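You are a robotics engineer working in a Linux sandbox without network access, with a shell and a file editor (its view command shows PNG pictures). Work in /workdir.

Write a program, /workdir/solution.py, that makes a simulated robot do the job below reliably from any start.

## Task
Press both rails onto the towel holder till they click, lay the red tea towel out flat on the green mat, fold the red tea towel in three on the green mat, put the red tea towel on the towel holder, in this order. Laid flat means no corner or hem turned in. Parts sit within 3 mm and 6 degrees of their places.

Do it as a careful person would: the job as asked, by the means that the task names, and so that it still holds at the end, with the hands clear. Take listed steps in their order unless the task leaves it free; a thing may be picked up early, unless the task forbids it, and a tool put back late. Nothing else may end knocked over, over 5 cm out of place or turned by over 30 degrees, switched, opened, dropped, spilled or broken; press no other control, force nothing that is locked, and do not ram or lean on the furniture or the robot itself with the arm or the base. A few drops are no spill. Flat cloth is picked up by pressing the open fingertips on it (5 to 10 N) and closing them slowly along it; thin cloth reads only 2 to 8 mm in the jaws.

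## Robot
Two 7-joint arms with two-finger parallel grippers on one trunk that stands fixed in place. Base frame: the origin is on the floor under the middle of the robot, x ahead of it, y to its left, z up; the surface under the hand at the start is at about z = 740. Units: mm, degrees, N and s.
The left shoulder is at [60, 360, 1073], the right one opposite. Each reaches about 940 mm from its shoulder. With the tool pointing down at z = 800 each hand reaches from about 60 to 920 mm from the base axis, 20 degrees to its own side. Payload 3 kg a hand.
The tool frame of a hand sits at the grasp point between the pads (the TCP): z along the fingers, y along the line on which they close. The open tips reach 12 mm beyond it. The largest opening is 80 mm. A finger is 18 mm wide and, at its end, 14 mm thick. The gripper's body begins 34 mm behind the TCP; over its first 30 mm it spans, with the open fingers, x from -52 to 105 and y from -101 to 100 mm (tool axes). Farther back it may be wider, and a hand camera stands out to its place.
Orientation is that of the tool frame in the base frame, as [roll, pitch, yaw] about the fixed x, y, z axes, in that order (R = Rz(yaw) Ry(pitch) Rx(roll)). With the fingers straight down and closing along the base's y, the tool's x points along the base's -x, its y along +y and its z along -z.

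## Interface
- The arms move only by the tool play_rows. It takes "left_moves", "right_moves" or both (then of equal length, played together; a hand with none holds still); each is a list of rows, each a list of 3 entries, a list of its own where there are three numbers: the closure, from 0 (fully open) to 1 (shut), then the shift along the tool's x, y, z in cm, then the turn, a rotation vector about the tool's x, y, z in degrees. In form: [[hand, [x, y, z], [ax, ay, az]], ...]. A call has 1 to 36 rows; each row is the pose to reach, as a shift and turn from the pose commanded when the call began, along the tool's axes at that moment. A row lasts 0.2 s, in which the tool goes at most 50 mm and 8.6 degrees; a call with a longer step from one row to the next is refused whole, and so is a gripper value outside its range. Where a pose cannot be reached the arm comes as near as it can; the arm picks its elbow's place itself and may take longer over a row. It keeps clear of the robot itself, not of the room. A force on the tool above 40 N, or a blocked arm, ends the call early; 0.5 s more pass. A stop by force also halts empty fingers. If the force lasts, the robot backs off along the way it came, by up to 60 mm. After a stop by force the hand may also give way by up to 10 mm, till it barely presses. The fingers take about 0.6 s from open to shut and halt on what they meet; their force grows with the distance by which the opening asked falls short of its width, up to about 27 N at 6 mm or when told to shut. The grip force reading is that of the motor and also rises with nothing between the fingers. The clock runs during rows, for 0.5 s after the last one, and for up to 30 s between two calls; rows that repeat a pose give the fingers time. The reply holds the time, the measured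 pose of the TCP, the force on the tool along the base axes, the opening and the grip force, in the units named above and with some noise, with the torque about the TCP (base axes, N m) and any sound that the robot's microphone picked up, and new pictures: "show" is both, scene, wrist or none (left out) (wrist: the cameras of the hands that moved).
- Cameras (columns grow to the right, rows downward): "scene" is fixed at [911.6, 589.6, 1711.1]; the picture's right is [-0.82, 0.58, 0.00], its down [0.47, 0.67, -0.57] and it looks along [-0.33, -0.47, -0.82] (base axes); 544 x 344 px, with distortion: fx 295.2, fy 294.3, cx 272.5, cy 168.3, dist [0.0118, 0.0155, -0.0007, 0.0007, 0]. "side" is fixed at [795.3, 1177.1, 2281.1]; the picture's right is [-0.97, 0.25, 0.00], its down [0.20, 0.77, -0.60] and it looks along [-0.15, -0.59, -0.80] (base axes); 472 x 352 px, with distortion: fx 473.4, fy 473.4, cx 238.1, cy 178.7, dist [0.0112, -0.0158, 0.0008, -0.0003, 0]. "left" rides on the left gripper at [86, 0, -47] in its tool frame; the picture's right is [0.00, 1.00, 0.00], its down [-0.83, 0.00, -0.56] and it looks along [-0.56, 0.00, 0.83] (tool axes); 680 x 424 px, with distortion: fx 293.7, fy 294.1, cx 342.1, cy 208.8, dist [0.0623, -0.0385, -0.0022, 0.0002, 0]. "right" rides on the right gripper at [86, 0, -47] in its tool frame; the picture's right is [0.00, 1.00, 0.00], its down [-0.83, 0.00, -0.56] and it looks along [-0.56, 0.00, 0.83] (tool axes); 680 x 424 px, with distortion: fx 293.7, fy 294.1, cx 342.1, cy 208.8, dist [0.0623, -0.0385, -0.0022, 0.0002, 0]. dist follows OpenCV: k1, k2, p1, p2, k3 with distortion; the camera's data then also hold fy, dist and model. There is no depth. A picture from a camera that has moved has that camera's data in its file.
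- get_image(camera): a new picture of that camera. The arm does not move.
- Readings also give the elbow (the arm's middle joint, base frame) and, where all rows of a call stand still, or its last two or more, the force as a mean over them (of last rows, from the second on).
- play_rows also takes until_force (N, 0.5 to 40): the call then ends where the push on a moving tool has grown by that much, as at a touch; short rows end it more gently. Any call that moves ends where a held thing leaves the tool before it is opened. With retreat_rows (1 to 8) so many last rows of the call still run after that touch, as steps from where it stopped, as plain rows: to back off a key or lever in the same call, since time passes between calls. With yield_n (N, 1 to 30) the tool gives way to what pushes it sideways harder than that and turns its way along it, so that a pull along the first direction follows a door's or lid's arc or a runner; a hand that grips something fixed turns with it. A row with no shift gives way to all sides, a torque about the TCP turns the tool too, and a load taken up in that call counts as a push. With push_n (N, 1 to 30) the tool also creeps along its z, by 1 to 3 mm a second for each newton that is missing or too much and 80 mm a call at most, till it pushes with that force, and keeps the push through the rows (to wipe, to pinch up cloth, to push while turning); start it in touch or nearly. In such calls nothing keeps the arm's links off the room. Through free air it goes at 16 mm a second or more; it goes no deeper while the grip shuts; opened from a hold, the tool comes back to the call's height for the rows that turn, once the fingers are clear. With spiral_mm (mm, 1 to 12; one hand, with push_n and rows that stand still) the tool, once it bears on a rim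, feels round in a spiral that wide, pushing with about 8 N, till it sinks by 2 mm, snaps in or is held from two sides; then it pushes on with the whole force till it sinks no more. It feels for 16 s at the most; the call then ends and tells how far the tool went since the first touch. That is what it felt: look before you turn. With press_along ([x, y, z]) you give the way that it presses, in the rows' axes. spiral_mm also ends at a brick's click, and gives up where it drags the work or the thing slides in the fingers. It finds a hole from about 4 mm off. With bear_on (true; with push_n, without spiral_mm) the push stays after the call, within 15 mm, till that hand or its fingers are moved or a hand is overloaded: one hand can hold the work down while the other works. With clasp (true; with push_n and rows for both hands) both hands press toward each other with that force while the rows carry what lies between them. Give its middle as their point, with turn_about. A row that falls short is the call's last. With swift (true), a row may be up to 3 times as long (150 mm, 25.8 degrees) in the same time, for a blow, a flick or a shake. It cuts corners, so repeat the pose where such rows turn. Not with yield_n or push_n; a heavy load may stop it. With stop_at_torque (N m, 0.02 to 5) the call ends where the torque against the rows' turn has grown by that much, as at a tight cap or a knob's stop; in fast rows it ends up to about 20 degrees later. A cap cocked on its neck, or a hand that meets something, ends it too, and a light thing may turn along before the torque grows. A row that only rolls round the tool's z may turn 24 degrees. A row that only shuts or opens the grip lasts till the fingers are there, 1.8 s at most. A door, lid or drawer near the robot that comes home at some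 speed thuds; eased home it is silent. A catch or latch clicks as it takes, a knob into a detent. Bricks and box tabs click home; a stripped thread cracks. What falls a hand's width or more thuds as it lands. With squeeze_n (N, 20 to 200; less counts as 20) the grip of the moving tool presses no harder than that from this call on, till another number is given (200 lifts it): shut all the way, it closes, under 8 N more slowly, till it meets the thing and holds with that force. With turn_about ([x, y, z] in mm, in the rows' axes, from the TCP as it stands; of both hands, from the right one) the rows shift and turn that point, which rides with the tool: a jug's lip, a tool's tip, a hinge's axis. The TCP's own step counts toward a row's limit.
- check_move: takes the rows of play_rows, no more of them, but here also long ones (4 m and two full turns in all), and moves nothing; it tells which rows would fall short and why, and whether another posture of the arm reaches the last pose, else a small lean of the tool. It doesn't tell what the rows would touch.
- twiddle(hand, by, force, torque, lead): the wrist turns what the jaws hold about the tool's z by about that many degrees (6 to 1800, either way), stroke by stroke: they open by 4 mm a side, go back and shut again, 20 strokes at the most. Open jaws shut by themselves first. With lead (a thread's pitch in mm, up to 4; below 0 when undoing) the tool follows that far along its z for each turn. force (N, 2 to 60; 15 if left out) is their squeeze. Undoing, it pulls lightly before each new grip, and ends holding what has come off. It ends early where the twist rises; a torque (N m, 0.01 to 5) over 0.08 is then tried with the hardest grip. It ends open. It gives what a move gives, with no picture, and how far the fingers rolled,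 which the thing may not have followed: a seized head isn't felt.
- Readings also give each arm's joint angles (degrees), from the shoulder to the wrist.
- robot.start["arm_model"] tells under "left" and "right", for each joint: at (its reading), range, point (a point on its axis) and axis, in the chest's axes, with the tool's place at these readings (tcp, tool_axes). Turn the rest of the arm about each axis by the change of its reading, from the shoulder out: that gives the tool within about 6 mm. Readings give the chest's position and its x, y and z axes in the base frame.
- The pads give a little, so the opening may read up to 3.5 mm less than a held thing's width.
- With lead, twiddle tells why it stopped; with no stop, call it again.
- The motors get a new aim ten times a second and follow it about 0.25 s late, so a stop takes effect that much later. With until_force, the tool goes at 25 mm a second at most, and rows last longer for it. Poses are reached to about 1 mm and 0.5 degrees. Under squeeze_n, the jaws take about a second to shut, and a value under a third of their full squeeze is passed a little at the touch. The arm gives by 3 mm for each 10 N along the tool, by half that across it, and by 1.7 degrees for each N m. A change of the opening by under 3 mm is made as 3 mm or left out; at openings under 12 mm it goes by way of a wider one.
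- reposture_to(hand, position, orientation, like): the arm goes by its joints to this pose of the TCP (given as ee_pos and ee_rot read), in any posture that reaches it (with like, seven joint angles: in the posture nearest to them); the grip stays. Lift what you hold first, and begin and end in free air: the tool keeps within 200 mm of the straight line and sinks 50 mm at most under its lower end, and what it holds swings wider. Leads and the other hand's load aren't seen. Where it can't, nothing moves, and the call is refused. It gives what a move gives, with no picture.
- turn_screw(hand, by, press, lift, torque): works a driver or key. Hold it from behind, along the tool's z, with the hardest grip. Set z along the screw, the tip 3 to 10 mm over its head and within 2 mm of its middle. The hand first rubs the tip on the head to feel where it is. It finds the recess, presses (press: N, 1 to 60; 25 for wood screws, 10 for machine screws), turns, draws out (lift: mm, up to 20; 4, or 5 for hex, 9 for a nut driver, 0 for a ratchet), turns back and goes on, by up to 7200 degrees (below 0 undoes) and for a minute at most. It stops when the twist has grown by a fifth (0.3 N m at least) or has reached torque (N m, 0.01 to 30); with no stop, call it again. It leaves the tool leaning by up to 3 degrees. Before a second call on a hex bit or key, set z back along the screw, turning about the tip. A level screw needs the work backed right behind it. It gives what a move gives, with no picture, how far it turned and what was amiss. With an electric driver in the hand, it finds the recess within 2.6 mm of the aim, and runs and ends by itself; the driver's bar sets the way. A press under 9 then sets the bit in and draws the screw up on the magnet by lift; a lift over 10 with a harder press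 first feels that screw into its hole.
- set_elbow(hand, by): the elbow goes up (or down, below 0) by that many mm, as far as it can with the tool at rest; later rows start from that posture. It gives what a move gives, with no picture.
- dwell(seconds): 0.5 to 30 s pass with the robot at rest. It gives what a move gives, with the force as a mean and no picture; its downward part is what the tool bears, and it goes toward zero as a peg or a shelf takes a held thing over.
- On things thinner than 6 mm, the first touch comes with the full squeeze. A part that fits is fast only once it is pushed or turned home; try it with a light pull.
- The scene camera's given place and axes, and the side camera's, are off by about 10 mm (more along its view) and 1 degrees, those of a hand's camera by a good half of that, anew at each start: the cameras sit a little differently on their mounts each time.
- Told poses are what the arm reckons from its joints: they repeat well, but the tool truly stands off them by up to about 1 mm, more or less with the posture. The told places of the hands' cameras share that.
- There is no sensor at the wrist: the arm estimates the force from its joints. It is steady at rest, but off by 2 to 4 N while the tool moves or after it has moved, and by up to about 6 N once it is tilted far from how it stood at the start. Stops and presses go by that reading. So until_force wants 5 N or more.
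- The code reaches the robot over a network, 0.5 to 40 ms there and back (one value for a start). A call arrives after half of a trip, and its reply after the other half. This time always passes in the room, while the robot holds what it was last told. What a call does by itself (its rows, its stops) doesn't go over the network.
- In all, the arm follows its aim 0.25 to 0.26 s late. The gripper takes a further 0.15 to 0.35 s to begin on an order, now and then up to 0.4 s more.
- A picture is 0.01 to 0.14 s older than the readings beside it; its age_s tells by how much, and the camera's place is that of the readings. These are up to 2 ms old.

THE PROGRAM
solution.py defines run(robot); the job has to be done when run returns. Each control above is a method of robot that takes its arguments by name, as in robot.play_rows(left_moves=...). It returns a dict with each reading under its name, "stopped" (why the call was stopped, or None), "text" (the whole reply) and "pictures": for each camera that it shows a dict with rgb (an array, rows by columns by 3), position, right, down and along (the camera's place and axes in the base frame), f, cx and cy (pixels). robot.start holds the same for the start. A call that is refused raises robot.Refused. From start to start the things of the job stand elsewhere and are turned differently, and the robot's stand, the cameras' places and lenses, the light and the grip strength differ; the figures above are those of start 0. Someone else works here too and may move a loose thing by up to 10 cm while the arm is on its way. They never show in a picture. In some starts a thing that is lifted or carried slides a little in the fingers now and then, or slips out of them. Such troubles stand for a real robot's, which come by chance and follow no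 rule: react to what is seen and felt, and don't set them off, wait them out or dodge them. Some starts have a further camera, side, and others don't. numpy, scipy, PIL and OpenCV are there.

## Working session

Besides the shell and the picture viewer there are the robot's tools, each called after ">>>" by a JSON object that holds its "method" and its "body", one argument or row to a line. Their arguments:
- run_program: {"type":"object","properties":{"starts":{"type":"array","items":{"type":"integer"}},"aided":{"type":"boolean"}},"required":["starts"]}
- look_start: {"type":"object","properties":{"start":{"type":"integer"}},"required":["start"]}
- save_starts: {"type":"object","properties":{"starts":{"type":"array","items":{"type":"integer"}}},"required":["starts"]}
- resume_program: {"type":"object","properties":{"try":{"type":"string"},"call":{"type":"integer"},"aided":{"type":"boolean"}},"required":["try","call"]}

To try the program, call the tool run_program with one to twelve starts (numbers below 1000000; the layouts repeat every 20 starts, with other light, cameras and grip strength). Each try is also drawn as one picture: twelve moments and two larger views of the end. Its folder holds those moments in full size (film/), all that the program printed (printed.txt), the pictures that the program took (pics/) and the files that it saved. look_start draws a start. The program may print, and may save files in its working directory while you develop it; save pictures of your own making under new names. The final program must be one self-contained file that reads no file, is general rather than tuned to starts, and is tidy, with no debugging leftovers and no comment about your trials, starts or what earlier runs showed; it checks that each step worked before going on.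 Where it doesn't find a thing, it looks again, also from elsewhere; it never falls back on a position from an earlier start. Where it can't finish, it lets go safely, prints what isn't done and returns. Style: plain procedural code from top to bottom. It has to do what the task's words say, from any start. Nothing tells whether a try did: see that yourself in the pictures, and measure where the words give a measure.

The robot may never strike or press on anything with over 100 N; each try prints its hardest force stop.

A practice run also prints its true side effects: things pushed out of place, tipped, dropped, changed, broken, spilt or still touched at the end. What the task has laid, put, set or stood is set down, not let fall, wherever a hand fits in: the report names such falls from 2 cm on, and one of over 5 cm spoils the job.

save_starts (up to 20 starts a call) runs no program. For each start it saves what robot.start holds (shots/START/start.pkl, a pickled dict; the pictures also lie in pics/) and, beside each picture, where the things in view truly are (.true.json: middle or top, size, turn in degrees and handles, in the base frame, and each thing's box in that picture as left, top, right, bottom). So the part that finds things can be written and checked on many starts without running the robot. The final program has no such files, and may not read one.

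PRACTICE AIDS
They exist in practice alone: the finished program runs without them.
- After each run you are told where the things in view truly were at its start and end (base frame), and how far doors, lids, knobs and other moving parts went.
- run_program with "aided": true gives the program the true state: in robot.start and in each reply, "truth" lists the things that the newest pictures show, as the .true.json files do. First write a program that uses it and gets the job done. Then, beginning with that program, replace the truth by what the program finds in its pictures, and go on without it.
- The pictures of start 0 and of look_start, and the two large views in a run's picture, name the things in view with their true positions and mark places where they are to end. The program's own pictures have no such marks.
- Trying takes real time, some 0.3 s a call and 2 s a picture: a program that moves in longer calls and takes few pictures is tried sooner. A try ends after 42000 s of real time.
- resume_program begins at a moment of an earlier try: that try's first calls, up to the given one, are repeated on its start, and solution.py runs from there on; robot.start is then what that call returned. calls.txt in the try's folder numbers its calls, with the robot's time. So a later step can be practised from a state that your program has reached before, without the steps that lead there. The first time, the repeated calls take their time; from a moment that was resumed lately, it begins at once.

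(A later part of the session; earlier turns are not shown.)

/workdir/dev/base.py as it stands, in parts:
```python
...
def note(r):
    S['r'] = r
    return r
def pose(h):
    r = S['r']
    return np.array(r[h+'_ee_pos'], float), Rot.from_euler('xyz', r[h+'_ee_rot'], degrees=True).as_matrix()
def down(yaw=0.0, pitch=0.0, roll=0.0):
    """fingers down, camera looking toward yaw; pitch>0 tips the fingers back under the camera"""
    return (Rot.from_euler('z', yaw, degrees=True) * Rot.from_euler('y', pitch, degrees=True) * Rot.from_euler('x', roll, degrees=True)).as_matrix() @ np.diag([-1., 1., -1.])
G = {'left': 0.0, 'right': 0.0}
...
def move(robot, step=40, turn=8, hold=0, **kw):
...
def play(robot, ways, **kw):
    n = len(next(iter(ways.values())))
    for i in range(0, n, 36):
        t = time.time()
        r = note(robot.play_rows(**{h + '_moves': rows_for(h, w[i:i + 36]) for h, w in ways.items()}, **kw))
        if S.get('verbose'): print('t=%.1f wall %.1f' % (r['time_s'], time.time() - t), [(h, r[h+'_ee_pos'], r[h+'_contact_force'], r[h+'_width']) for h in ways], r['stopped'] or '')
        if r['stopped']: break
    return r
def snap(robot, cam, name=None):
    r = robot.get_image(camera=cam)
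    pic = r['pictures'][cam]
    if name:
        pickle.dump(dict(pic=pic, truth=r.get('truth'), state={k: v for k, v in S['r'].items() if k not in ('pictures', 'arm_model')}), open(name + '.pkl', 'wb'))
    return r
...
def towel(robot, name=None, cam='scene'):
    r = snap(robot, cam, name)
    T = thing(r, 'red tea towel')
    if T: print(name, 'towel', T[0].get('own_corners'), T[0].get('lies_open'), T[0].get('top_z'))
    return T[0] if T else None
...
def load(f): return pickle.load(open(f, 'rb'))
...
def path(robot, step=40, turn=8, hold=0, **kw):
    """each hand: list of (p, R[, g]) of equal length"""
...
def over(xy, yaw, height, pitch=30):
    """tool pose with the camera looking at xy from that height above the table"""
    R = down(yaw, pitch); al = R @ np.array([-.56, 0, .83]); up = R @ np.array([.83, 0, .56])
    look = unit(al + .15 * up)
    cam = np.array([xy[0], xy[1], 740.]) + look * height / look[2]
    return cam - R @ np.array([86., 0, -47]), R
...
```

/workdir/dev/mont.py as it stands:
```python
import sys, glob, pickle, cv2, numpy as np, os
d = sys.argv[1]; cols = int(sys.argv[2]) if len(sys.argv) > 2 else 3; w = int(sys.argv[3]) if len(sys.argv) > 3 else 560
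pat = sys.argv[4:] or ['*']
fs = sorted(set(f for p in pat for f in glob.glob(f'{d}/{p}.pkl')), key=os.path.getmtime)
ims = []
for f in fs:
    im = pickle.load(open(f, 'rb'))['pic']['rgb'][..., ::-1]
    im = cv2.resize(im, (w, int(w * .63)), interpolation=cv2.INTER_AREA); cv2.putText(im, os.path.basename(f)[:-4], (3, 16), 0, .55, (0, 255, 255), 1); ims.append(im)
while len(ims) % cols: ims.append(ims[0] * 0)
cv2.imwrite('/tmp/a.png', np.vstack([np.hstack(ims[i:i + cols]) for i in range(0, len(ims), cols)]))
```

>>> {"method": "resume_program", "body": {
  "try": "006_start7",
  "call": 37,
  "aided": true
}}

```text
start 7: the program ran to its end; ended at 165 s after 42 calls; force stops 0; side effects: none; picture: runs/010_start7/film.png
truly, at the start (base frame, mm): towel holder middle [583.0, -304.0, 754.0], turned 60.0 degrees; side rail middle [601.0, -273.0, 778.0], turned 60.0 degrees; side rail middle [565.0, -335.0, 778.0], turned 60.0 degrees; red tea towel middle [558.0, 433.0, 764.0], its own corners [[584.0, 412.0, 741.0], [638.0, 341.0, 762.0], [479.0, 461.0, 772.0], [617.0, 555.0, 743.0]], 20% lying open; green mat top [570.0, 45.0, 740.0], turned -90.0 degrees; towel holder top [583.0, -304.0, 754.0], turned 60.0 degrees
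truly, at the end (base frame, mm): towel holder middle [583.0, -304.0, 754.0], turned 60.0 degrees; side rail middle [601.0, -273.0, 778.0], turned 60.0 degrees; side rail middle [565.0, -335.0, 778.0], turned 60.0 degrees; red tea towel middle [587.0, 171.0, 744.0], its own corners [[484.0, -33.0, 757.0], [693.0, -24.0, 742.0], [750.0, 357.0, 741.0], [548.0, 365.0, 772.0]], 77% lying open; green mat top [570.0, 45.0, 740.0], turned -90.0 degrees; towel holder top [583.0, -304.0, 754.0], turned 60.0 degrees
None towel [[482.0, -53.0, 748.0], [644.0, -63.0, 743.0], [688.0, 378.0, 741.0], [485.0, 356.0, 771.0]] 0.78 774.0
('across', 45, 30, 5, 0) F 2.0 z 754.0 -> F 4.2 z 754.3 w 0.0 (7.9 s) lifted 0.0 None
('across', 55, 40, 6, 0) F 4.4 z 753.7 -> F 4.9 z 753.8 w 2.4 (3.8 s) lifted 2.4 None
('across', 45, 30, 5, 3) F 4.1 z 754.0 -> F 6.8 z 755.3 w 10.1 (4.1 s) lifted 7.2 None
('across', 35, 22, 5, 3) F 3.2 z 753.9 -> F 5.6 z 754.7 w 7.0 (7.7 s) lifted 0.0 stopped in row 2 (left hand): the held thing left the tool; the commanded pose is now the measured one
('across', 55, 40, 6, 3) F 5.8 z 754.4 -> F 6.2 z 754.0 w 1.9 (8.0 s) lifted 1.9 None
```

```bash
cd /workdir; ls -ld --time-style=full-iso runs/*start7/solution.py runs/*start7/film.png
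```

```text
-rw-r--r-- 1 agent agent 1393655 1970-01-01 00:00:00.000000000 +0000 runs/005_start7/film.png
-rw-r--r-- 1 agent agent   11219 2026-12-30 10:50:09.350415551 +0000 runs/005_start7/solution.py
-rw-r--r-- 1 agent agent 1487802 1970-01-01 00:00:00.000000000 +0000 runs/006_start7/film.png
-rw-r--r-- 1 agent agent    9047 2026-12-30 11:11:44.102018368 +0000 runs/006_start7/solution.py
-rw-r--r-- 1 agent agent 1459850 1970-01-01 00:00:00.000000000 +0000 runs/008_start7/film.png
-rw-r--r-- 1 agent agent    9785 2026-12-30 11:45:12.918870315 +0000 runs/008_start7/solution.py
-rw-r--r-- 1 agent agent 1268719 1970-01-01 00:00:00.000000000 +0000 runs/009_start7/film.png
-rw-r--r-- 1 agent agent    9785 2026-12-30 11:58:37.218956075 +0000 runs/009_start7/solution.py
-rw-r--r-- 1 agent agent 1188957 1970-01-01 00:00:00.000000000 +0000 runs/010_start7/film.png
-rw-r--r-- 1 agent agent    9785 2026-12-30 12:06:42.546724148 +0000 runs/010_start7/solution.py
```

```bash
cd /workdir; python3 - <<'EOF'
import pickle,cv2,numpy as np
rows=[]
for run in ('008','009','010'):
  for c in 'qr':
    rows.append(np.hstack([cv2.putText(cv2.resize(pickle.load(open(f'runs/{run}_start7/{c}{k}.pkl','rb'))['pic']['rgb'][...,::-1],(340,212),interpolation=cv2.INTER_AREA),f'{run} {c}{k}',(3,15),0,.5,(0,255,255)) for k in range(5)]))
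cv2.imwrite('/tmp/a.png',np.vstack(rows))
EOF
```

```text
(no output)
```

View /tmp/a.png

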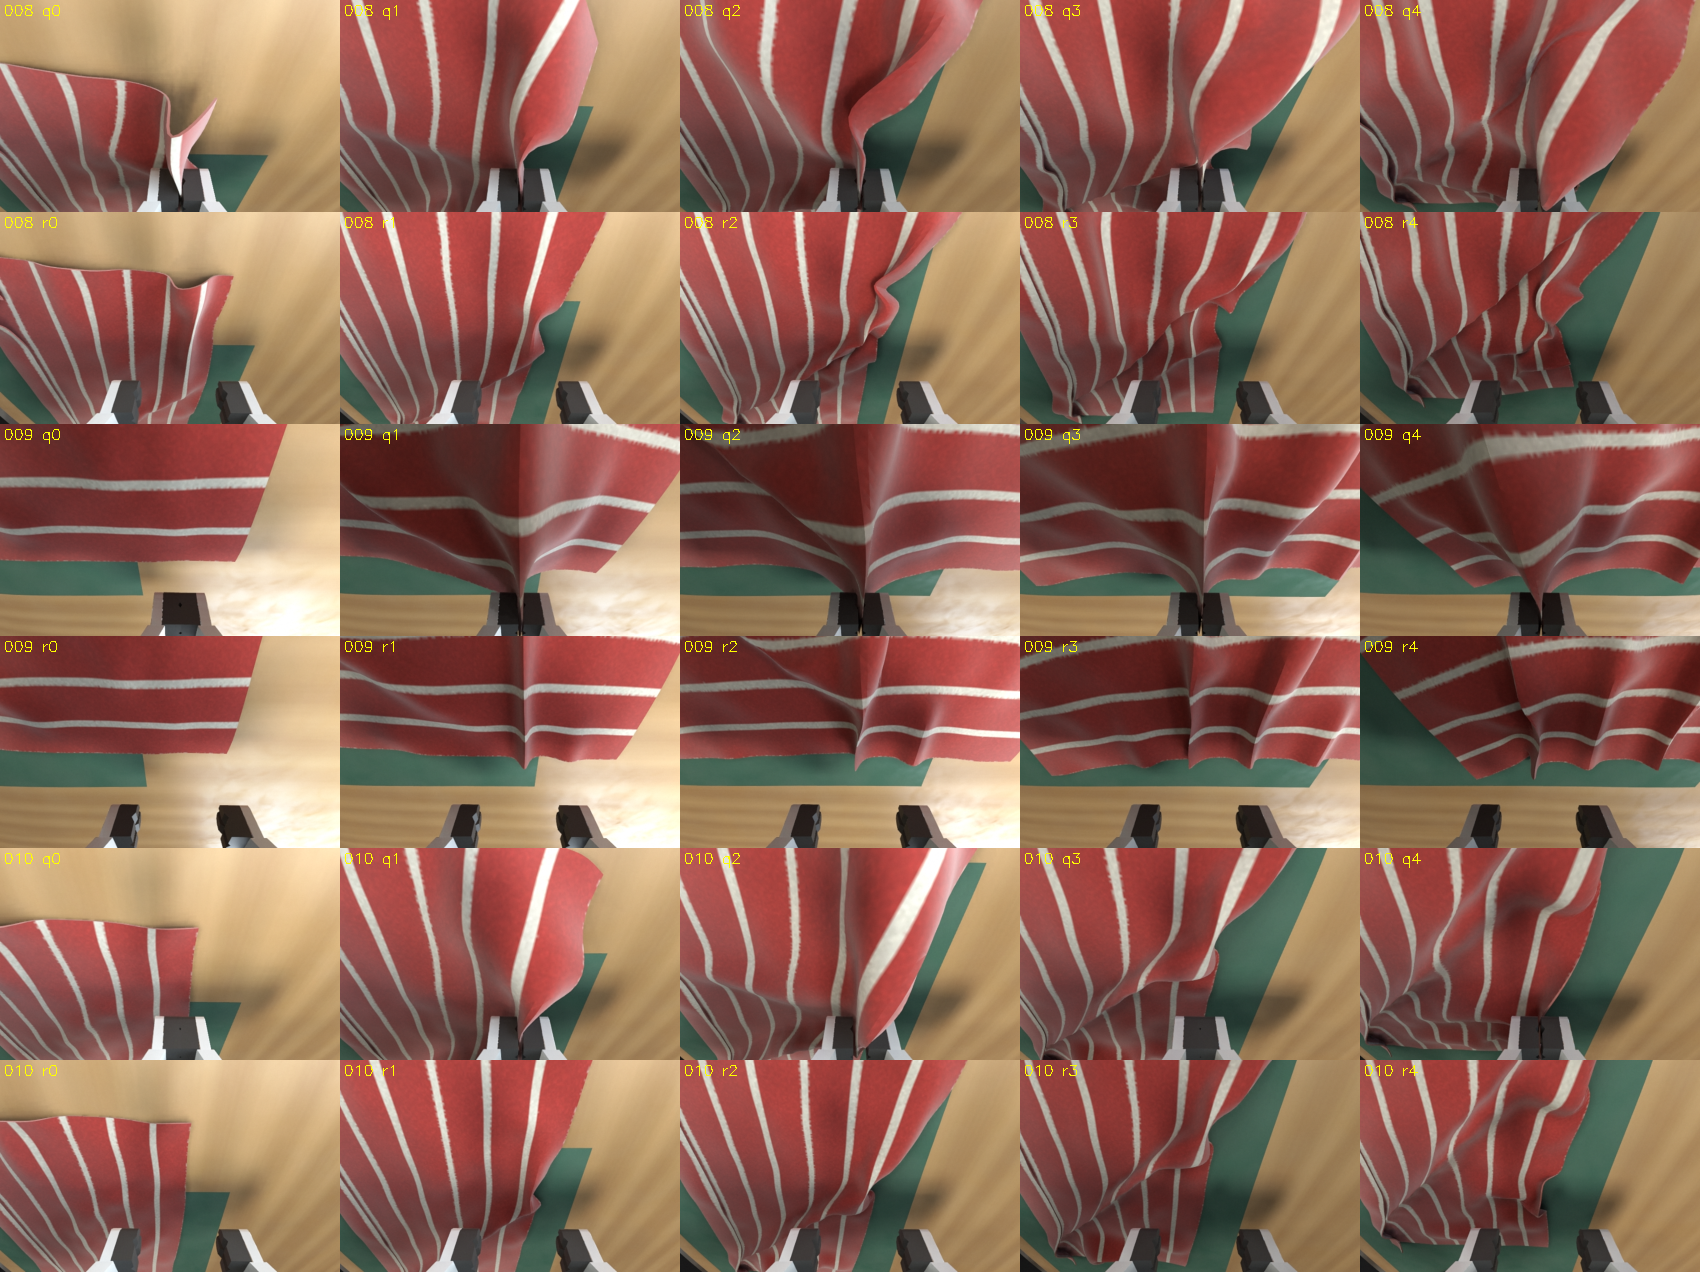

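```bash
cd /workdir; cat >> dev/base.py <<'EOF'
def P3(xy, z): return np.array([xy[0], xy[1], z], float)
def stat(r, tag=''):
    print(tag, 't%.0f' % r['time_s'], *['%s %s F%s w%.1f' % (h[0], np.round(r[h + '_ee_pos']).astype(int), np.round(r[h + '_contact_force']).astype(int), r[h + '_width']) for h in ('left', 'right')], (r['stopped'] or '')[:70], [l for l in r['text'].split('\n') if 'short' in l or 'heard' in l])
def pinch2(robot, spots, width=60, push=8, z=755, above=830):
    """spots: hand -> (xy, R, slide)"""
    g = 1 - width / 80
    path(robot, **{h: [(P3(s[0], above), s[1], g), (P3(s[0], z + 22), s[1], g), (P3(s[0], z), s[1], g)] for h, s in spots.items()}, step=48)
    ways = {}
    for h, s in spots.items():
        p, R = pose(h); d = P3(s[2], 0)
        ways[h] = [(p, R, g)] * 2 + ([(p + d / 2, R, g), (p + d, R, g)] if np.linalg.norm(d) else []) + [(p + d, R, 1)] * 2; G[h] = 1
    r = play(robot, ways, push_n=push); stat(r, 'pinch')
    return r
EOF
cat dev/base.py > solution.py; cat >> solution.py <<'EOF'
def run(robot):
    note(robot.start); m = np.array([570, 45.])
    T = towel(robot, None, 'left'); C = np.array(T['own_corners'])[:, :2]
    R = down(0)
    pinch2(robot, dict(left=(C[2] + [-10, -42], R, [0, -28]), right=([660, -10], R, [0, 28])))
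    p, q = pose('left')[0], pose('right')[0]; w = (p[1] - q[1]) / 2; yc = m[1] + 25
    def both(x, z, w=w, R=R): return ([x, yc + w, z], R), ([x, yc - w, z], R)
    L, Rr = zip(((p + [-30, 0, 60], R), (q + [-30, 0, 60], R)), both(m[0] - 120, 1070), both(m[0] - 185, 1060))
    stat(path(robot, left=L, right=Rr, step=40, hold=3)); towel(robot, 'a')
    L, Rr = zip(both(m[0] + 100, 775), both(m[0] + 140, 757))
    stat(path(robot, left=L, right=Rr, step=35)); towel(robot, 'b', 'left')
    ways = {}
    for h, s in (('left', 1), ('right', -1)):
        p, _ = pose(h); ways[h] = [(p, R, 1)] * 2 + [(p + [0, s * 7.5 * k, 0], R, 1 - k * .19) for k in (1, 2, 3, 4, 4, 4)]; G[h] = .24
    stat(play(robot, ways, push_n=5))
    p, q = pose('left')[0], pose('right')[0]
    path(robot, left=[(p + [0, 0, 60], R), (*over([m[0] + 40, yc], 0, 380), 0)], right=[(q + [0, 0, 60], R), ([m[0] - 50, -300, 950], R)], step=48)
    T = towel(robot, 'c', 'left'); C = np.array(T['own_corners'])[:, :2]
    c = C.mean(0); y = c[1] - 75
    move(robot, left=([c[0] + 130, y + 50, 900], down(0, -10)), step=48)
    pinch2(robot, dict(left=([c[0] + 138, y], down(0, -10), [0, 0]), right=([c[0] - 138, y], down(0, -10), [0, 0])))
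    snap(robot, 'left', 'd')
    p, q = pose('left')[0], pose('right')[0]
    def both(dy, z, roll=0): return (P3(p[:2] + [0, dy], z), down(0, -10, roll)), (P3(q[:2] + [0, dy], z), down(0, -10, roll))
    L, Rr = zip(both(0, 800), both(40, 878))
    stat(path(robot, left=L, right=Rr, step=30)); T = towel(robot, 'e'); C = np.array(T['own_corners'])[:, :2]
    end = C[:, 1].max() - y
    L, Rr = zip(both(end - 110, 850, 8), both(end - 45, 790, 15), both(end - 22, 764, 15))
    stat(path(robot, left=L, right=Rr, step=25)); towel(robot, 'f')
    ways = {}
    for h in ('left', 'right'):
        p, R = pose(h); ways[h] = [(p, R, .6)] * 2 + [(p + [0, 20, 3], R, .6), (p + [0, 45, 5], R, .6), (p + [0, 60, 30], R, .6), (p + [0, 60, 70], R, .6)]; G[h] = .6
    stat(play(robot, ways))
    path(robot, left=[([m[0], 450, 1000], down(0)), ([m[0], 450, 1000], down(0))], right=[([m[0] - 150, -50, 900], down(0)), (*over([m[0] + 40, 100], 0, 380), 0)], step=48)
    towel(robot, 'g', 'right')
EOF
```

```text
(no output)
```

>>> {"method": "resume_program", "body": {
  "try": "006_start7",
  "call": 37,
  "aided": true
}}

```text
start 7: the program ran to its end; ended at 146 s after 21 calls; force stops 0; side effects: none; picture: runs/011_start7/film.png
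truly, at the start (base frame, mm): towel holder middle [583.0, -304.0, 754.0], turned 60.0 degrees; side rail middle [601.0, -273.0, 778.0], turned 60.0 degrees; side rail middle [565.0, -335.0, 778.0], turned 60.0 degrees; red tea towel middle [558.0, 433.0, 764.0], its own corners [[584.0, 412.0, 741.0], [638.0, 341.0, 762.0], [479.0, 461.0, 772.0], [617.0, 555.0, 743.0]], 20% lying open; green mat top [570.0, 45.0, 740.0], turned -90.0 degrees; towel holder top [583.0, -304.0, 754.0], turned 60.0 degrees
truly, at the end (base frame, mm): towel holder middle [583.0, -304.0, 754.0], turned 60.0 degrees; side rail middle [601.0, -273.0, 778.0], turned 60.0 degrees; side rail middle [565.0, -335.0, 778.0], turned 60.0 degrees; red tea towel middle [621.0, 159.0, 744.0], its own corners [[650.0, -30.0, 741.0], [730.0, 160.0, 749.0], [692.0, 312.0, 741.0], [433.0, 225.0, 741.0]], 57% lying open; green mat top [570.0, 45.0, 740.0], turned -90.0 degrees; towel holder top [583.0, -304.0, 754.0], turned 60.0 degrees
None towel [[482.0, -53.0, 748.0], [644.0, -63.0, 743.0], [688.0, 378.0, 741.0], [485.0, 356.0, 771.0]] 0.78 774.0
pinch t112 l [680 308 754] F[0 1 8] w3.8 r [662  17 754] F[0 1 7] w2.9  []
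 t115 l [ 386  215 1057] F[1 0 0] w3.1 r [ 385  -75 1056] F[ 0  1 -1] w2.6  []
a towel [[339.0, -143.0, 820.0], [367.0, -70.0, 1010.0], [396.0, 219.0, 1026.0], [363.0, 262.0, 826.0]] 0.21 1061.0
 t119 l [710 216 758] F[ 0 -1  0] w3.1 r [709 -74 757] F[0 0 0] w2.6  []
b towel [[457.0, -139.0, 761.0], [666.0, -74.0, 742.0], [721.0, 233.0, 741.0], [452.0, 275.0, 741.0]] 0.85 765.0
 t121 l [710 245 754] F[ 0 -4  5] w60.5 r [ 709 -104  753] F[-1  2  5] w61.0  []
c towel [[457.0, -141.0, 759.0], [675.0, -93.0, 742.0], [720.0, 274.0, 741.0], [448.0, 276.0, 741.0]] 0.92 763.0
pinch t134 l [714   1 756] F[1 0 7] w2.6 r [438   5 754] F[-3  1 10] w0.0  []
 t137 l [713  42 874] F[ 0 -2 -1] w2.6 r [439  43 874] F[ 0  1 -1] w0.0  []
e towel [[552.0, -133.0, 741.0], [700.0, 37.0, 745.0], [703.0, 277.0, 741.0], [430.0, 232.0, 741.0]] 0.74 876.0
 t140 l [715 252 764] F[0 1 1] w2.9 r [438 257 765] F[ 0  0 -1] w0.0  []
f towel [[651.0, -28.0, 741.0], [726.0, 154.0, 746.0], [694.0, 313.0, 741.0], [432.0, 224.0, 741.0]] 0.57 776.0
 t142 l [715 312 834] F[ 0  1 -1] w31.7 r [438 317 836] F[0 0 1] w31.9  []
g towel [[650.0, -30.0, 741.0], [730.0, 160.0, 749.0], [692.0, 312.0, 741.0], [433.0, 225.0, 741.0]] 0.57 770.0
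```

```bash
cd /workdir; python3 dev/mont.py runs/011_start7 3 600
```

```text
(no output)
```

View /tmp/a.png

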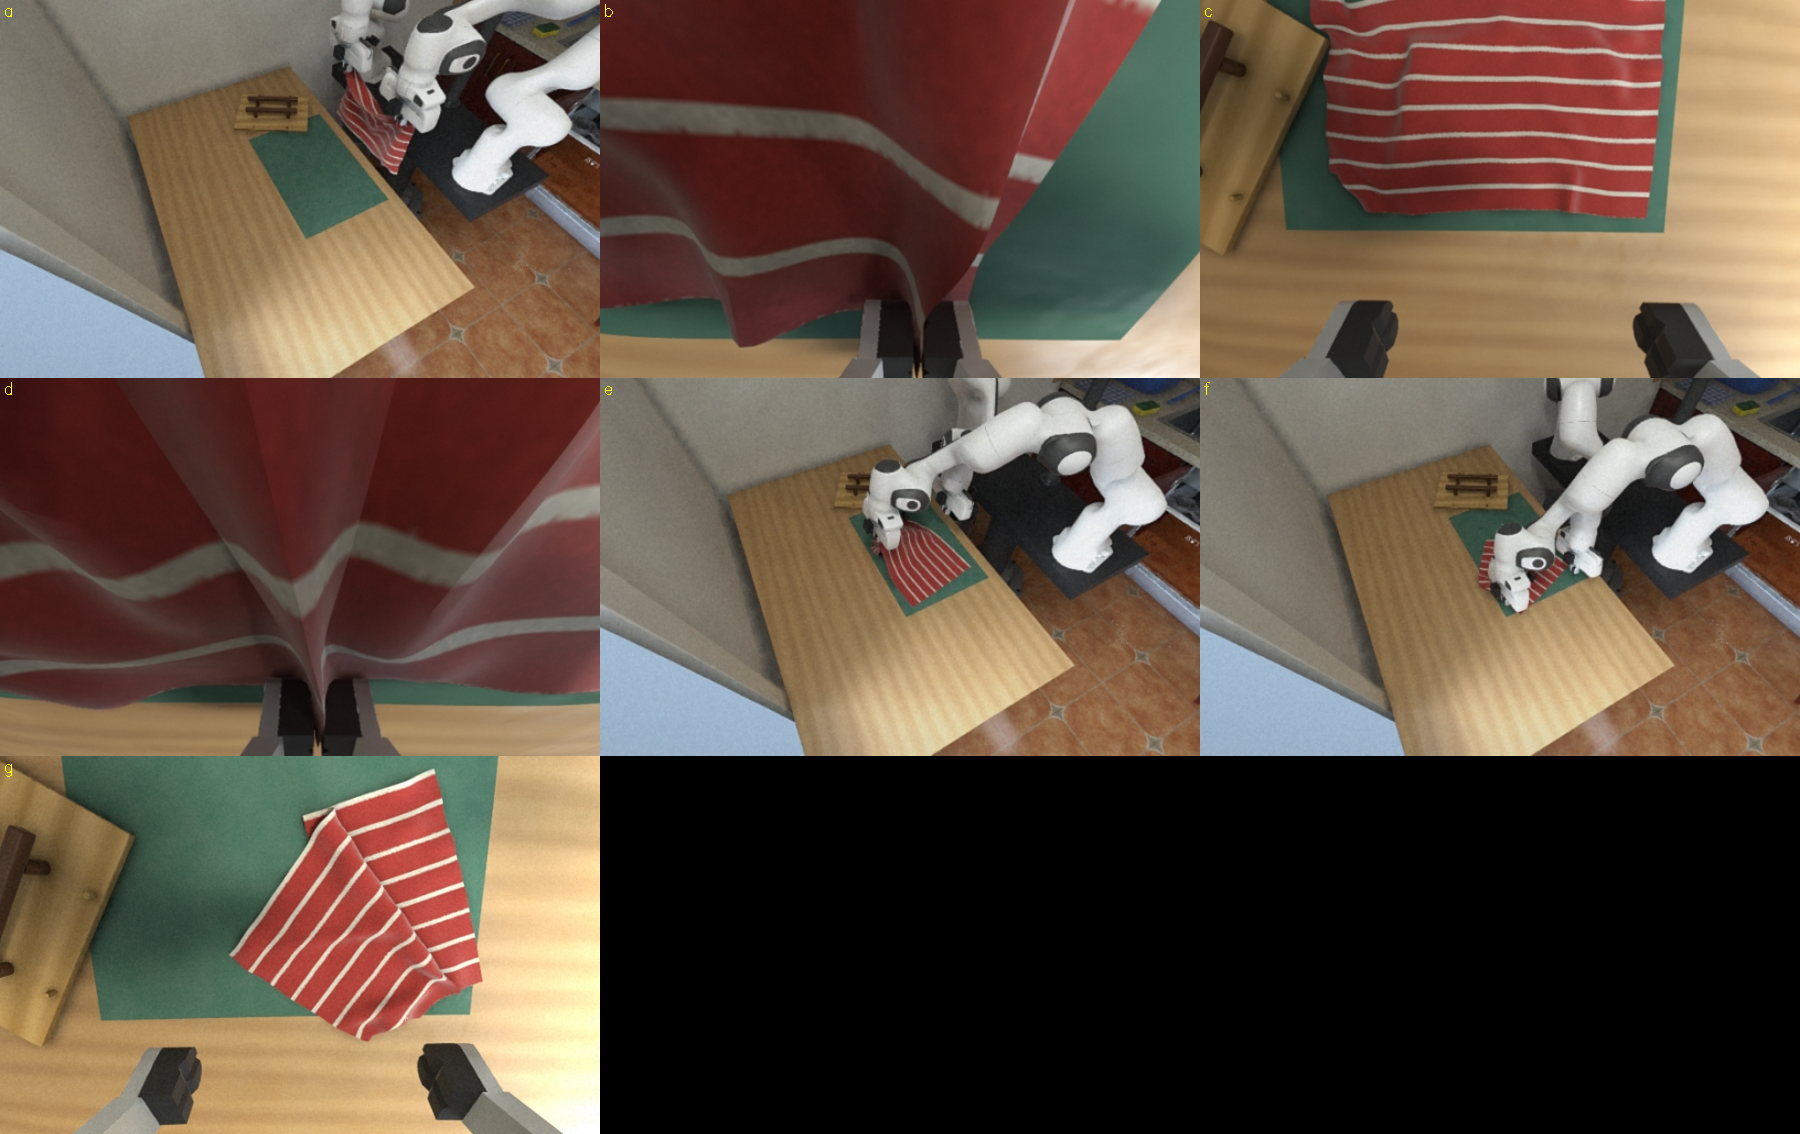

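```bash
cd /workdir; ls runs dev; cat runs/011_start7/calls.txt | tail -22 | tr '\n' ';'; wc -l dev/base.py
```

```text
dev:
base.py
cam.py
mont.py
mont2.py

runs:
002_start0
003_start0
004_start1
004_start2
004_start3
004_start4
005_start0
005_start1
005_start2
005_start3
005_start4
005_start5
005_start6
005_start7
006_start7
007_start0
007_start1
007_start11
007_start12
007_start14
007_start16
007_start17
007_start18
007_start19
007_start3
007_start6
007_start8
008_start7
009_start7
010_start7
011_start7
37 101.4 s get_image;38 101.4 s get_image;39 105.1 s play_rows;40 111.6 s play_rows;41 115.4 s play_rows;42 115.4 s get_image;43 119.0 s play_rows;44 119.0 s get_image;45 121.2 s play_rows;46 123.8 s play_rows;47 123.8 s get_image;48 125.6 s play_rows;49 128.3 s play_rows;50 134.4 s play_rows;51 134.4 s get_image;52 136.7 s play_rows;53 136.8 s get_image;54 139.7 s play_rows;55 139.7 s get_image;56 142.0 s play_rows;57 145.9 s play_rows;58 145.9 s get_image;170 dev/base.py
```

```bash
cd /workdir; ls; ls dev runs; wc -l dev/*.py; cat dev/base.py
```

```text
dev
pics
runs
shots
solution.py
start0
dev:
base.py
cam.py
mont.py
mont2.py

runs:
002_start0
003_start0
004_start1
004_start2
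004_start3
004_start4
005_start0
005_start1
005_start2
005_start3
005_start4
005_start5
005_start6
005_start7
006_start7
007_start0
007_start1
007_start11
007_start12
007_start14
007_start16
007_start17
007_start18
007_start19
007_start3
007_start6
007_start8
008_start7
009_start7
010_start7
011_start7
  170 dev/base.py
   10 dev/cam.py
   10 dev/mont.py
   17 dev/mont2.py
  207 total
import time, pickle
import numpy as np, cv2
from scipy.spatial.transform import Rotation as Rot

S = {}
def note(r):
    S['r'] = r
    return r
def pose(h):
    r = S['r']
    return np.array(r[h+'_ee_pos'], float), Rot.from_euler('xyz', r[h+'_ee_rot'], degrees=True).as_matrix()
def down(yaw=0.0, pitch=0.0, roll=0.0):
    """fingers down, camera looking toward yaw; pitch>0 tips the fingers back under the camera"""
    return (Rot.from_euler('z', yaw, degrees=True) * Rot.from_euler('y', pitch, degrees=True) * Rot.from_euler('x', roll, degrees=True)).as_matrix() @ np.diag([-1., 1., -1.])
G = {'left': 0.0, 'right': 0.0}
def rows_for(h, way):
    p0, R0 = pose(h)
    return [[float(g), list(R0.T @ (p - p0) / 10), list(Rot.from_matrix(R0.T @ R).as_rotvec(degrees=True))] for p, R, g in way]
def line(p0, R0, p1, R1, n, g):
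    rv = Rot.from_matrix(R0.T @ R1).as_rotvec()
    return [(p0 + (p1 - p0) * t, R0 @ Rot.from_rotvec(rv * t).as_matrix(), g) for t in np.arange(1, n + 1) / n]
def move(robot, step=40, turn=8, hold=0, **kw):
    goals = {h: kw.pop(h) for h in ('left', 'right') if h in kw}
    n = 1
    for h, g in goals.items():
        p0, R0 = pose(h)
        n = max(n, int(np.ceil(np.linalg.norm(np.array(g[0]) - p0) / step)), int(np.ceil(np.degrees(Rot.from_matrix(R0.T @ g[1]).magnitude()) / turn)))
    ways = {}
    for h, g in goals.items():
        if len(g) > 2: G[h] = g[2]
        ways[h] = line(*pose(h), np.array(g[0], float), g[1], n, G[h])
        ways[h] += [ways[h][-1]] * hold
    return play(robot, ways, **kw)
def play(robot, ways, **kw):
    n = len(next(iter(ways.values())))
    for i in range(0, n, 36):
        t = time.time()
        r = note(robot.play_rows(**{h + '_moves': rows_for(h, w[i:i + 36]) for h, w in ways.items()}, **kw))
        if S.get('verbose'): print('t=%.1f wall %.1f' % (r['time_s'], time.time() - t), [(h, r[h+'_ee_pos'], r[h+'_contact_force'], r[h+'_width']) for h in ways], r['stopped'] or '')
        if r['stopped']: break
    return r
def snap(robot, cam, name=None):
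    r = robot.get_image(camera=cam)
    pic = r['pictures'][cam]
    if name:
        pickle.dump(dict(pic=pic, truth=r.get('truth'), state={k: v for k, v in S['r'].items() if k not in ('pictures', 'arm_model')}), open(name + '.pkl', 'wb'))
    return r
def thing(r, name):
    t = r['truth']
    if isinstance(t, dict): t = t['things']
    return [x for x in t if x['name'] == name]
def towel(robot, name=None, cam='scene'):
    r = snap(robot, cam, name)
    T = thing(r, 'red tea towel')
    if T: print(name, 'towel', T[0].get('own_corners'), T[0].get('lies_open'), T[0].get('top_z'))
    return T[0] if T else None
def pinch(robot, h, xy, yaw, width=45, push=7, pitch=0):
    g = 1 - width / 80
    R = down(yaw, pitch)
    move(robot, **{h: ([xy[0], xy[1], 830], R, g)})
    move(robot, **{h: ([xy[0], xy[1], 765], R, g)}, step=30)
    r = move(robot, **{h: ([xy[0], xy[1], 742], R, g)}, step=5, until_force=5)
    p, _ = pose(h)
    n = 8
    r = play(robot, {h: [(p, R, g)] * 2 + [(p, R, g + (1 - g) * (i + 1) / n) for i in range(n)] + [(p, R, 1)] * 2}, push_n=push)
    G[h] = 1
    print('pinched', r[h + '_width'], r[h + '_grip_force'], r[h+'_ee_pos'])
    return r
def pinch(robot, h, xy, yaw, width=45, push=8, pitch=0, n=5):
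    g = 1 - width / 80
    R = down(yaw, pitch)
    move(robot, **{h: ([xy[0], xy[1], 830], R, g)}, step=48)
    move(robot, **{h: ([xy[0], xy[1], 758], R, g)}, step=25)
    p, _ = pose(h)
    r = play(robot, {h: [(p, R, g)] * 3 + [(p, R, g + (1 - g) * (i + 1) / n) for i in range(n)]}, push_n=push)
    G[h] = 1
    print('pinched', r[h + '_width'], r[h + '_grip_force'], r[h+'_ee_pos'])
    return r
def proj(pic, P):
    P = np.asarray(P, float).reshape(-1, 3)
    A = np.array([pic['right'], pic['down'], pic['along']], float)
    q = (P - pic['position']) @ A.T
    x, y = q[:, 0] / q[:, 2], q[:, 1] / q[:, 2]
    k1, k2, p1, p2, k3 = pic['dist']; r2 = x * x + y * y
    s = 1 + k1 * r2 + k2 * r2 ** 2 + k3 * r2 ** 3
    return np.c_[pic['f'] * (x * s + 2 * p1 * x * y + p2 * (r2 + 2 * x * x)) + pic['cx'], pic['fy'] * (y * s + p1 * (r2 + 2 * y * y) + 2 * p2 * x * y) + pic['cy']]
def load(f): return pickle.load(open(f, 'rb'))
def unit(v): v = np.asarray(v, float); return v / np.linalg.norm(v)
def ang(v): return np.degrees(np.arctan2(v[1], v[0]))
def dirv(a): return np.array([np.cos(np.radians(a)), np.sin(np.radians(a))])
def path(robot, step=40, turn=8, hold=0, **kw):
    """each hand: list of (p, R[, g]) of equal length"""
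    goals = {h: kw.pop(h) for h in ('left', 'right') if h in kw}
    cur = {h: pose(h) for h in goals}; ways = {h: [] for h in goals}
    for k in range(len(next(iter(goals.values())))):
        n = 1
        for h, gs in goals.items():
            g = gs[k]; p0, R0 = cur[h]
            n = max(n, int(np.ceil(np.linalg.norm(np.array(g[0]) - p0) / step)), int(np.ceil(np.degrees(Rot.from_matrix(R0.T @ g[1]).magnitude()) / turn)))
        for h, gs in goals.items():
            g = gs[k]
            if len(g) > 2: G[h] = g[2]
            ways[h] += line(*cur[h], np.array(g[0], float), g[1], n, G[h]); cur[h] = (np.array(g[0], float), g[1])
    for h in ways: ways[h] += [ways[h][-1]] * hold
    return play(robot, ways, **kw)
X0, Y0, RES = 150, -750, 2.0
def ortho(pic, z=742):
    xs = X0 + RES * np.arange(450); ys = Y0 + RES * np.arange(800)
    P = np.stack([*np.meshgrid(xs, ys, indexing='ij'), np.full((450, 800), z)], -1).reshape(-1, 3)
    uv = proj(pic, P); d = (P - pic['position']) @ pic['along']; rr = np.linalg.norm(P - pic['position'], axis=1)
    uv[d < .55 * rr] = -9
    uv = uv.reshape(450, 800, 2).astype(np.float32)
    return cv2.remap(pic['rgb'], uv[..., 0], uv[..., 1], cv2.INTER_LINEAR)
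def redmask(im):
    f = cv2.GaussianBlur(im.astype(np.float32), (0, 0), .7) + 1
    r, g, b = f[..., 0], f[..., 1], f[..., 2]
    m = ((g < .58 * r) & (g - b < .12 * r) & (r > 30)).astype(np.uint8)
    m = cv2.morphologyEx(m, cv2.MORPH_CLOSE, cv2.getStructuringElement(cv2.MORPH_ELLIPSE, (9, 9)))
    m = cv2.morphologyEx(m, cv2.MORPH_OPEN, np.ones((2, 2)))
    return m
def cloth_points(pic, xmin):
    m = redmask(ortho(pic)); m[:int((xmin - X0) / RES)] = 0
    n, lab, st, _ = cv2.connectedComponentsWithStats(m)
    k = 1 + np.argmax(st[1:, 4])
    i, j = np.nonzero(lab == k)
    return np.c_[X0 + RES * i, Y0 + RES * j]
def tip_of(pts, away):
    s = pts @ away; tip = pts[s > s.max() - 2].mean(0)
    near = pts[np.linalg.norm(pts - tip, axis=1) < 50]
    return tip, unit(near.mean(0) - tip)
def over(xy, yaw, height, pitch=30):
    """tool pose with the camera looking at xy from that height above the table"""
    R = down(yaw, pitch); al = R @ np.array([-.56, 0, .83]); up = R @ np.array([.83, 0, .56])
    look = unit(al + .15 * up)
    cam = np.array([xy[0], xy[1], 740.]) + look * height / look[2]
    return cam - R @ np.array([86., 0, -47]), R
def nearest_yaw(a, want, period=180): return (a - want + period / 2) % period - period / 2 + want
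def pinch(robot, h, xy, yaw, width=32, push=8, n=4):
    g = 1 - width / 80
    R = down(yaw)
    path(robot, **{h: [([xy[0], xy[1], 830], R, g), ([xy[0], xy[1], 790], R, g), ([xy[0], xy[1], 765], R, g), ([xy[0], xy[1], 755], R, g)]}, step=48)
    p, _ = pose(h)
    r = play(robot, {h: [(p, R, g)] * 2 + [(p, R, g + (1 - g) * (i + 1) / n) for i in range(n)] + [(p, R, 1)] * 2}, push_n=push)
    G[h] = 1
    print('pinched', h, r[h + '_width'], r[h + '_grip_force'], r[h+'_ee_pos'], 'yaw %.0f' % yaw)
    return r[h + '_width'] > 0.6
def release(robot, h, width=40, up=80):
    p, R = pose(h); g = 1 - width / 80
    play(robot, {h: [(p, R, g)] * 3 + [(p + [0, 0, up * t], R, g) for t in (.25, .6, 1)]}); G[h] = g
def qpinch(robot, h, xy, R, width, n=5, z=752.0, push=None, tail=3):
    g = 1 - width / 80; P = lambda z: np.array([xy[0], xy[1], z])
    r = path(robot, **{h: [(P(800), R, g), (P(770), R, g), (P(758), R, g), (P(z), R, g)]}, step=48)
    f0 = r[h + '_contact_force'][2]; z0 = r[h + '_ee_pos'][2]; t = r['time_s']
    p, R = pose(h)
    way = [(p + [0, 0, .3 * (-1) ** i], R, g + (1 - g) * min(1, (i + 1) / n)) for i in range(n + tail)]
    r = play(robot, {h: way}, **({'push_n': push} if push else {})); G[h] = 1
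    return 'F %.1f z %.1f -> F %.1f z %.1f w %.1f (%.1f s)' % (f0, z0, r[h + '_contact_force'][2], r[h + '_ee_pos'][2], r[h + '_width'], r['time_s'] - t)
def P3(xy, z): return np.array([xy[0], xy[1], z], float)
def stat(r, tag=''):
    print(tag, 't%.0f' % r['time_s'], *['%s %s F%s w%.1f' % (h[0], np.round(r[h + '_ee_pos']).astype(int), np.round(r[h + '_contact_force']).astype(int), r[h + '_width']) for h in ('left', 'right')], (r['stopped'] or '')[:70], [l for l in r['text'].split('\n') if 'short' in l or 'heard' in l])
def pinch2(robot, spots, width=60, push=8, z=755, above=830):
    """spots: hand -> (xy, R, slide)"""
    g = 1 - width / 80
    path(robot, **{h: [(P3(s[0], above), s[1], g), (P3(s[0], z + 22), s[1], g), (P3(s[0], z), s[1], g)] for h, s in spots.items()}, step=48)
    ways = {}
    for h, s in spots.items():
        p, R = pose(h); d = P3(s[2], 0)
        ways[h] = [(p, R, g)] * 2 + ([(p + d / 2, R, g), (p + d, R, g)] if np.linalg.norm(d) else []) + [(p + d, R, 1)] * 2; G[h] = 1
    r = play(robot, ways, push_n=push); stat(r, 'pinch')
    return r
```

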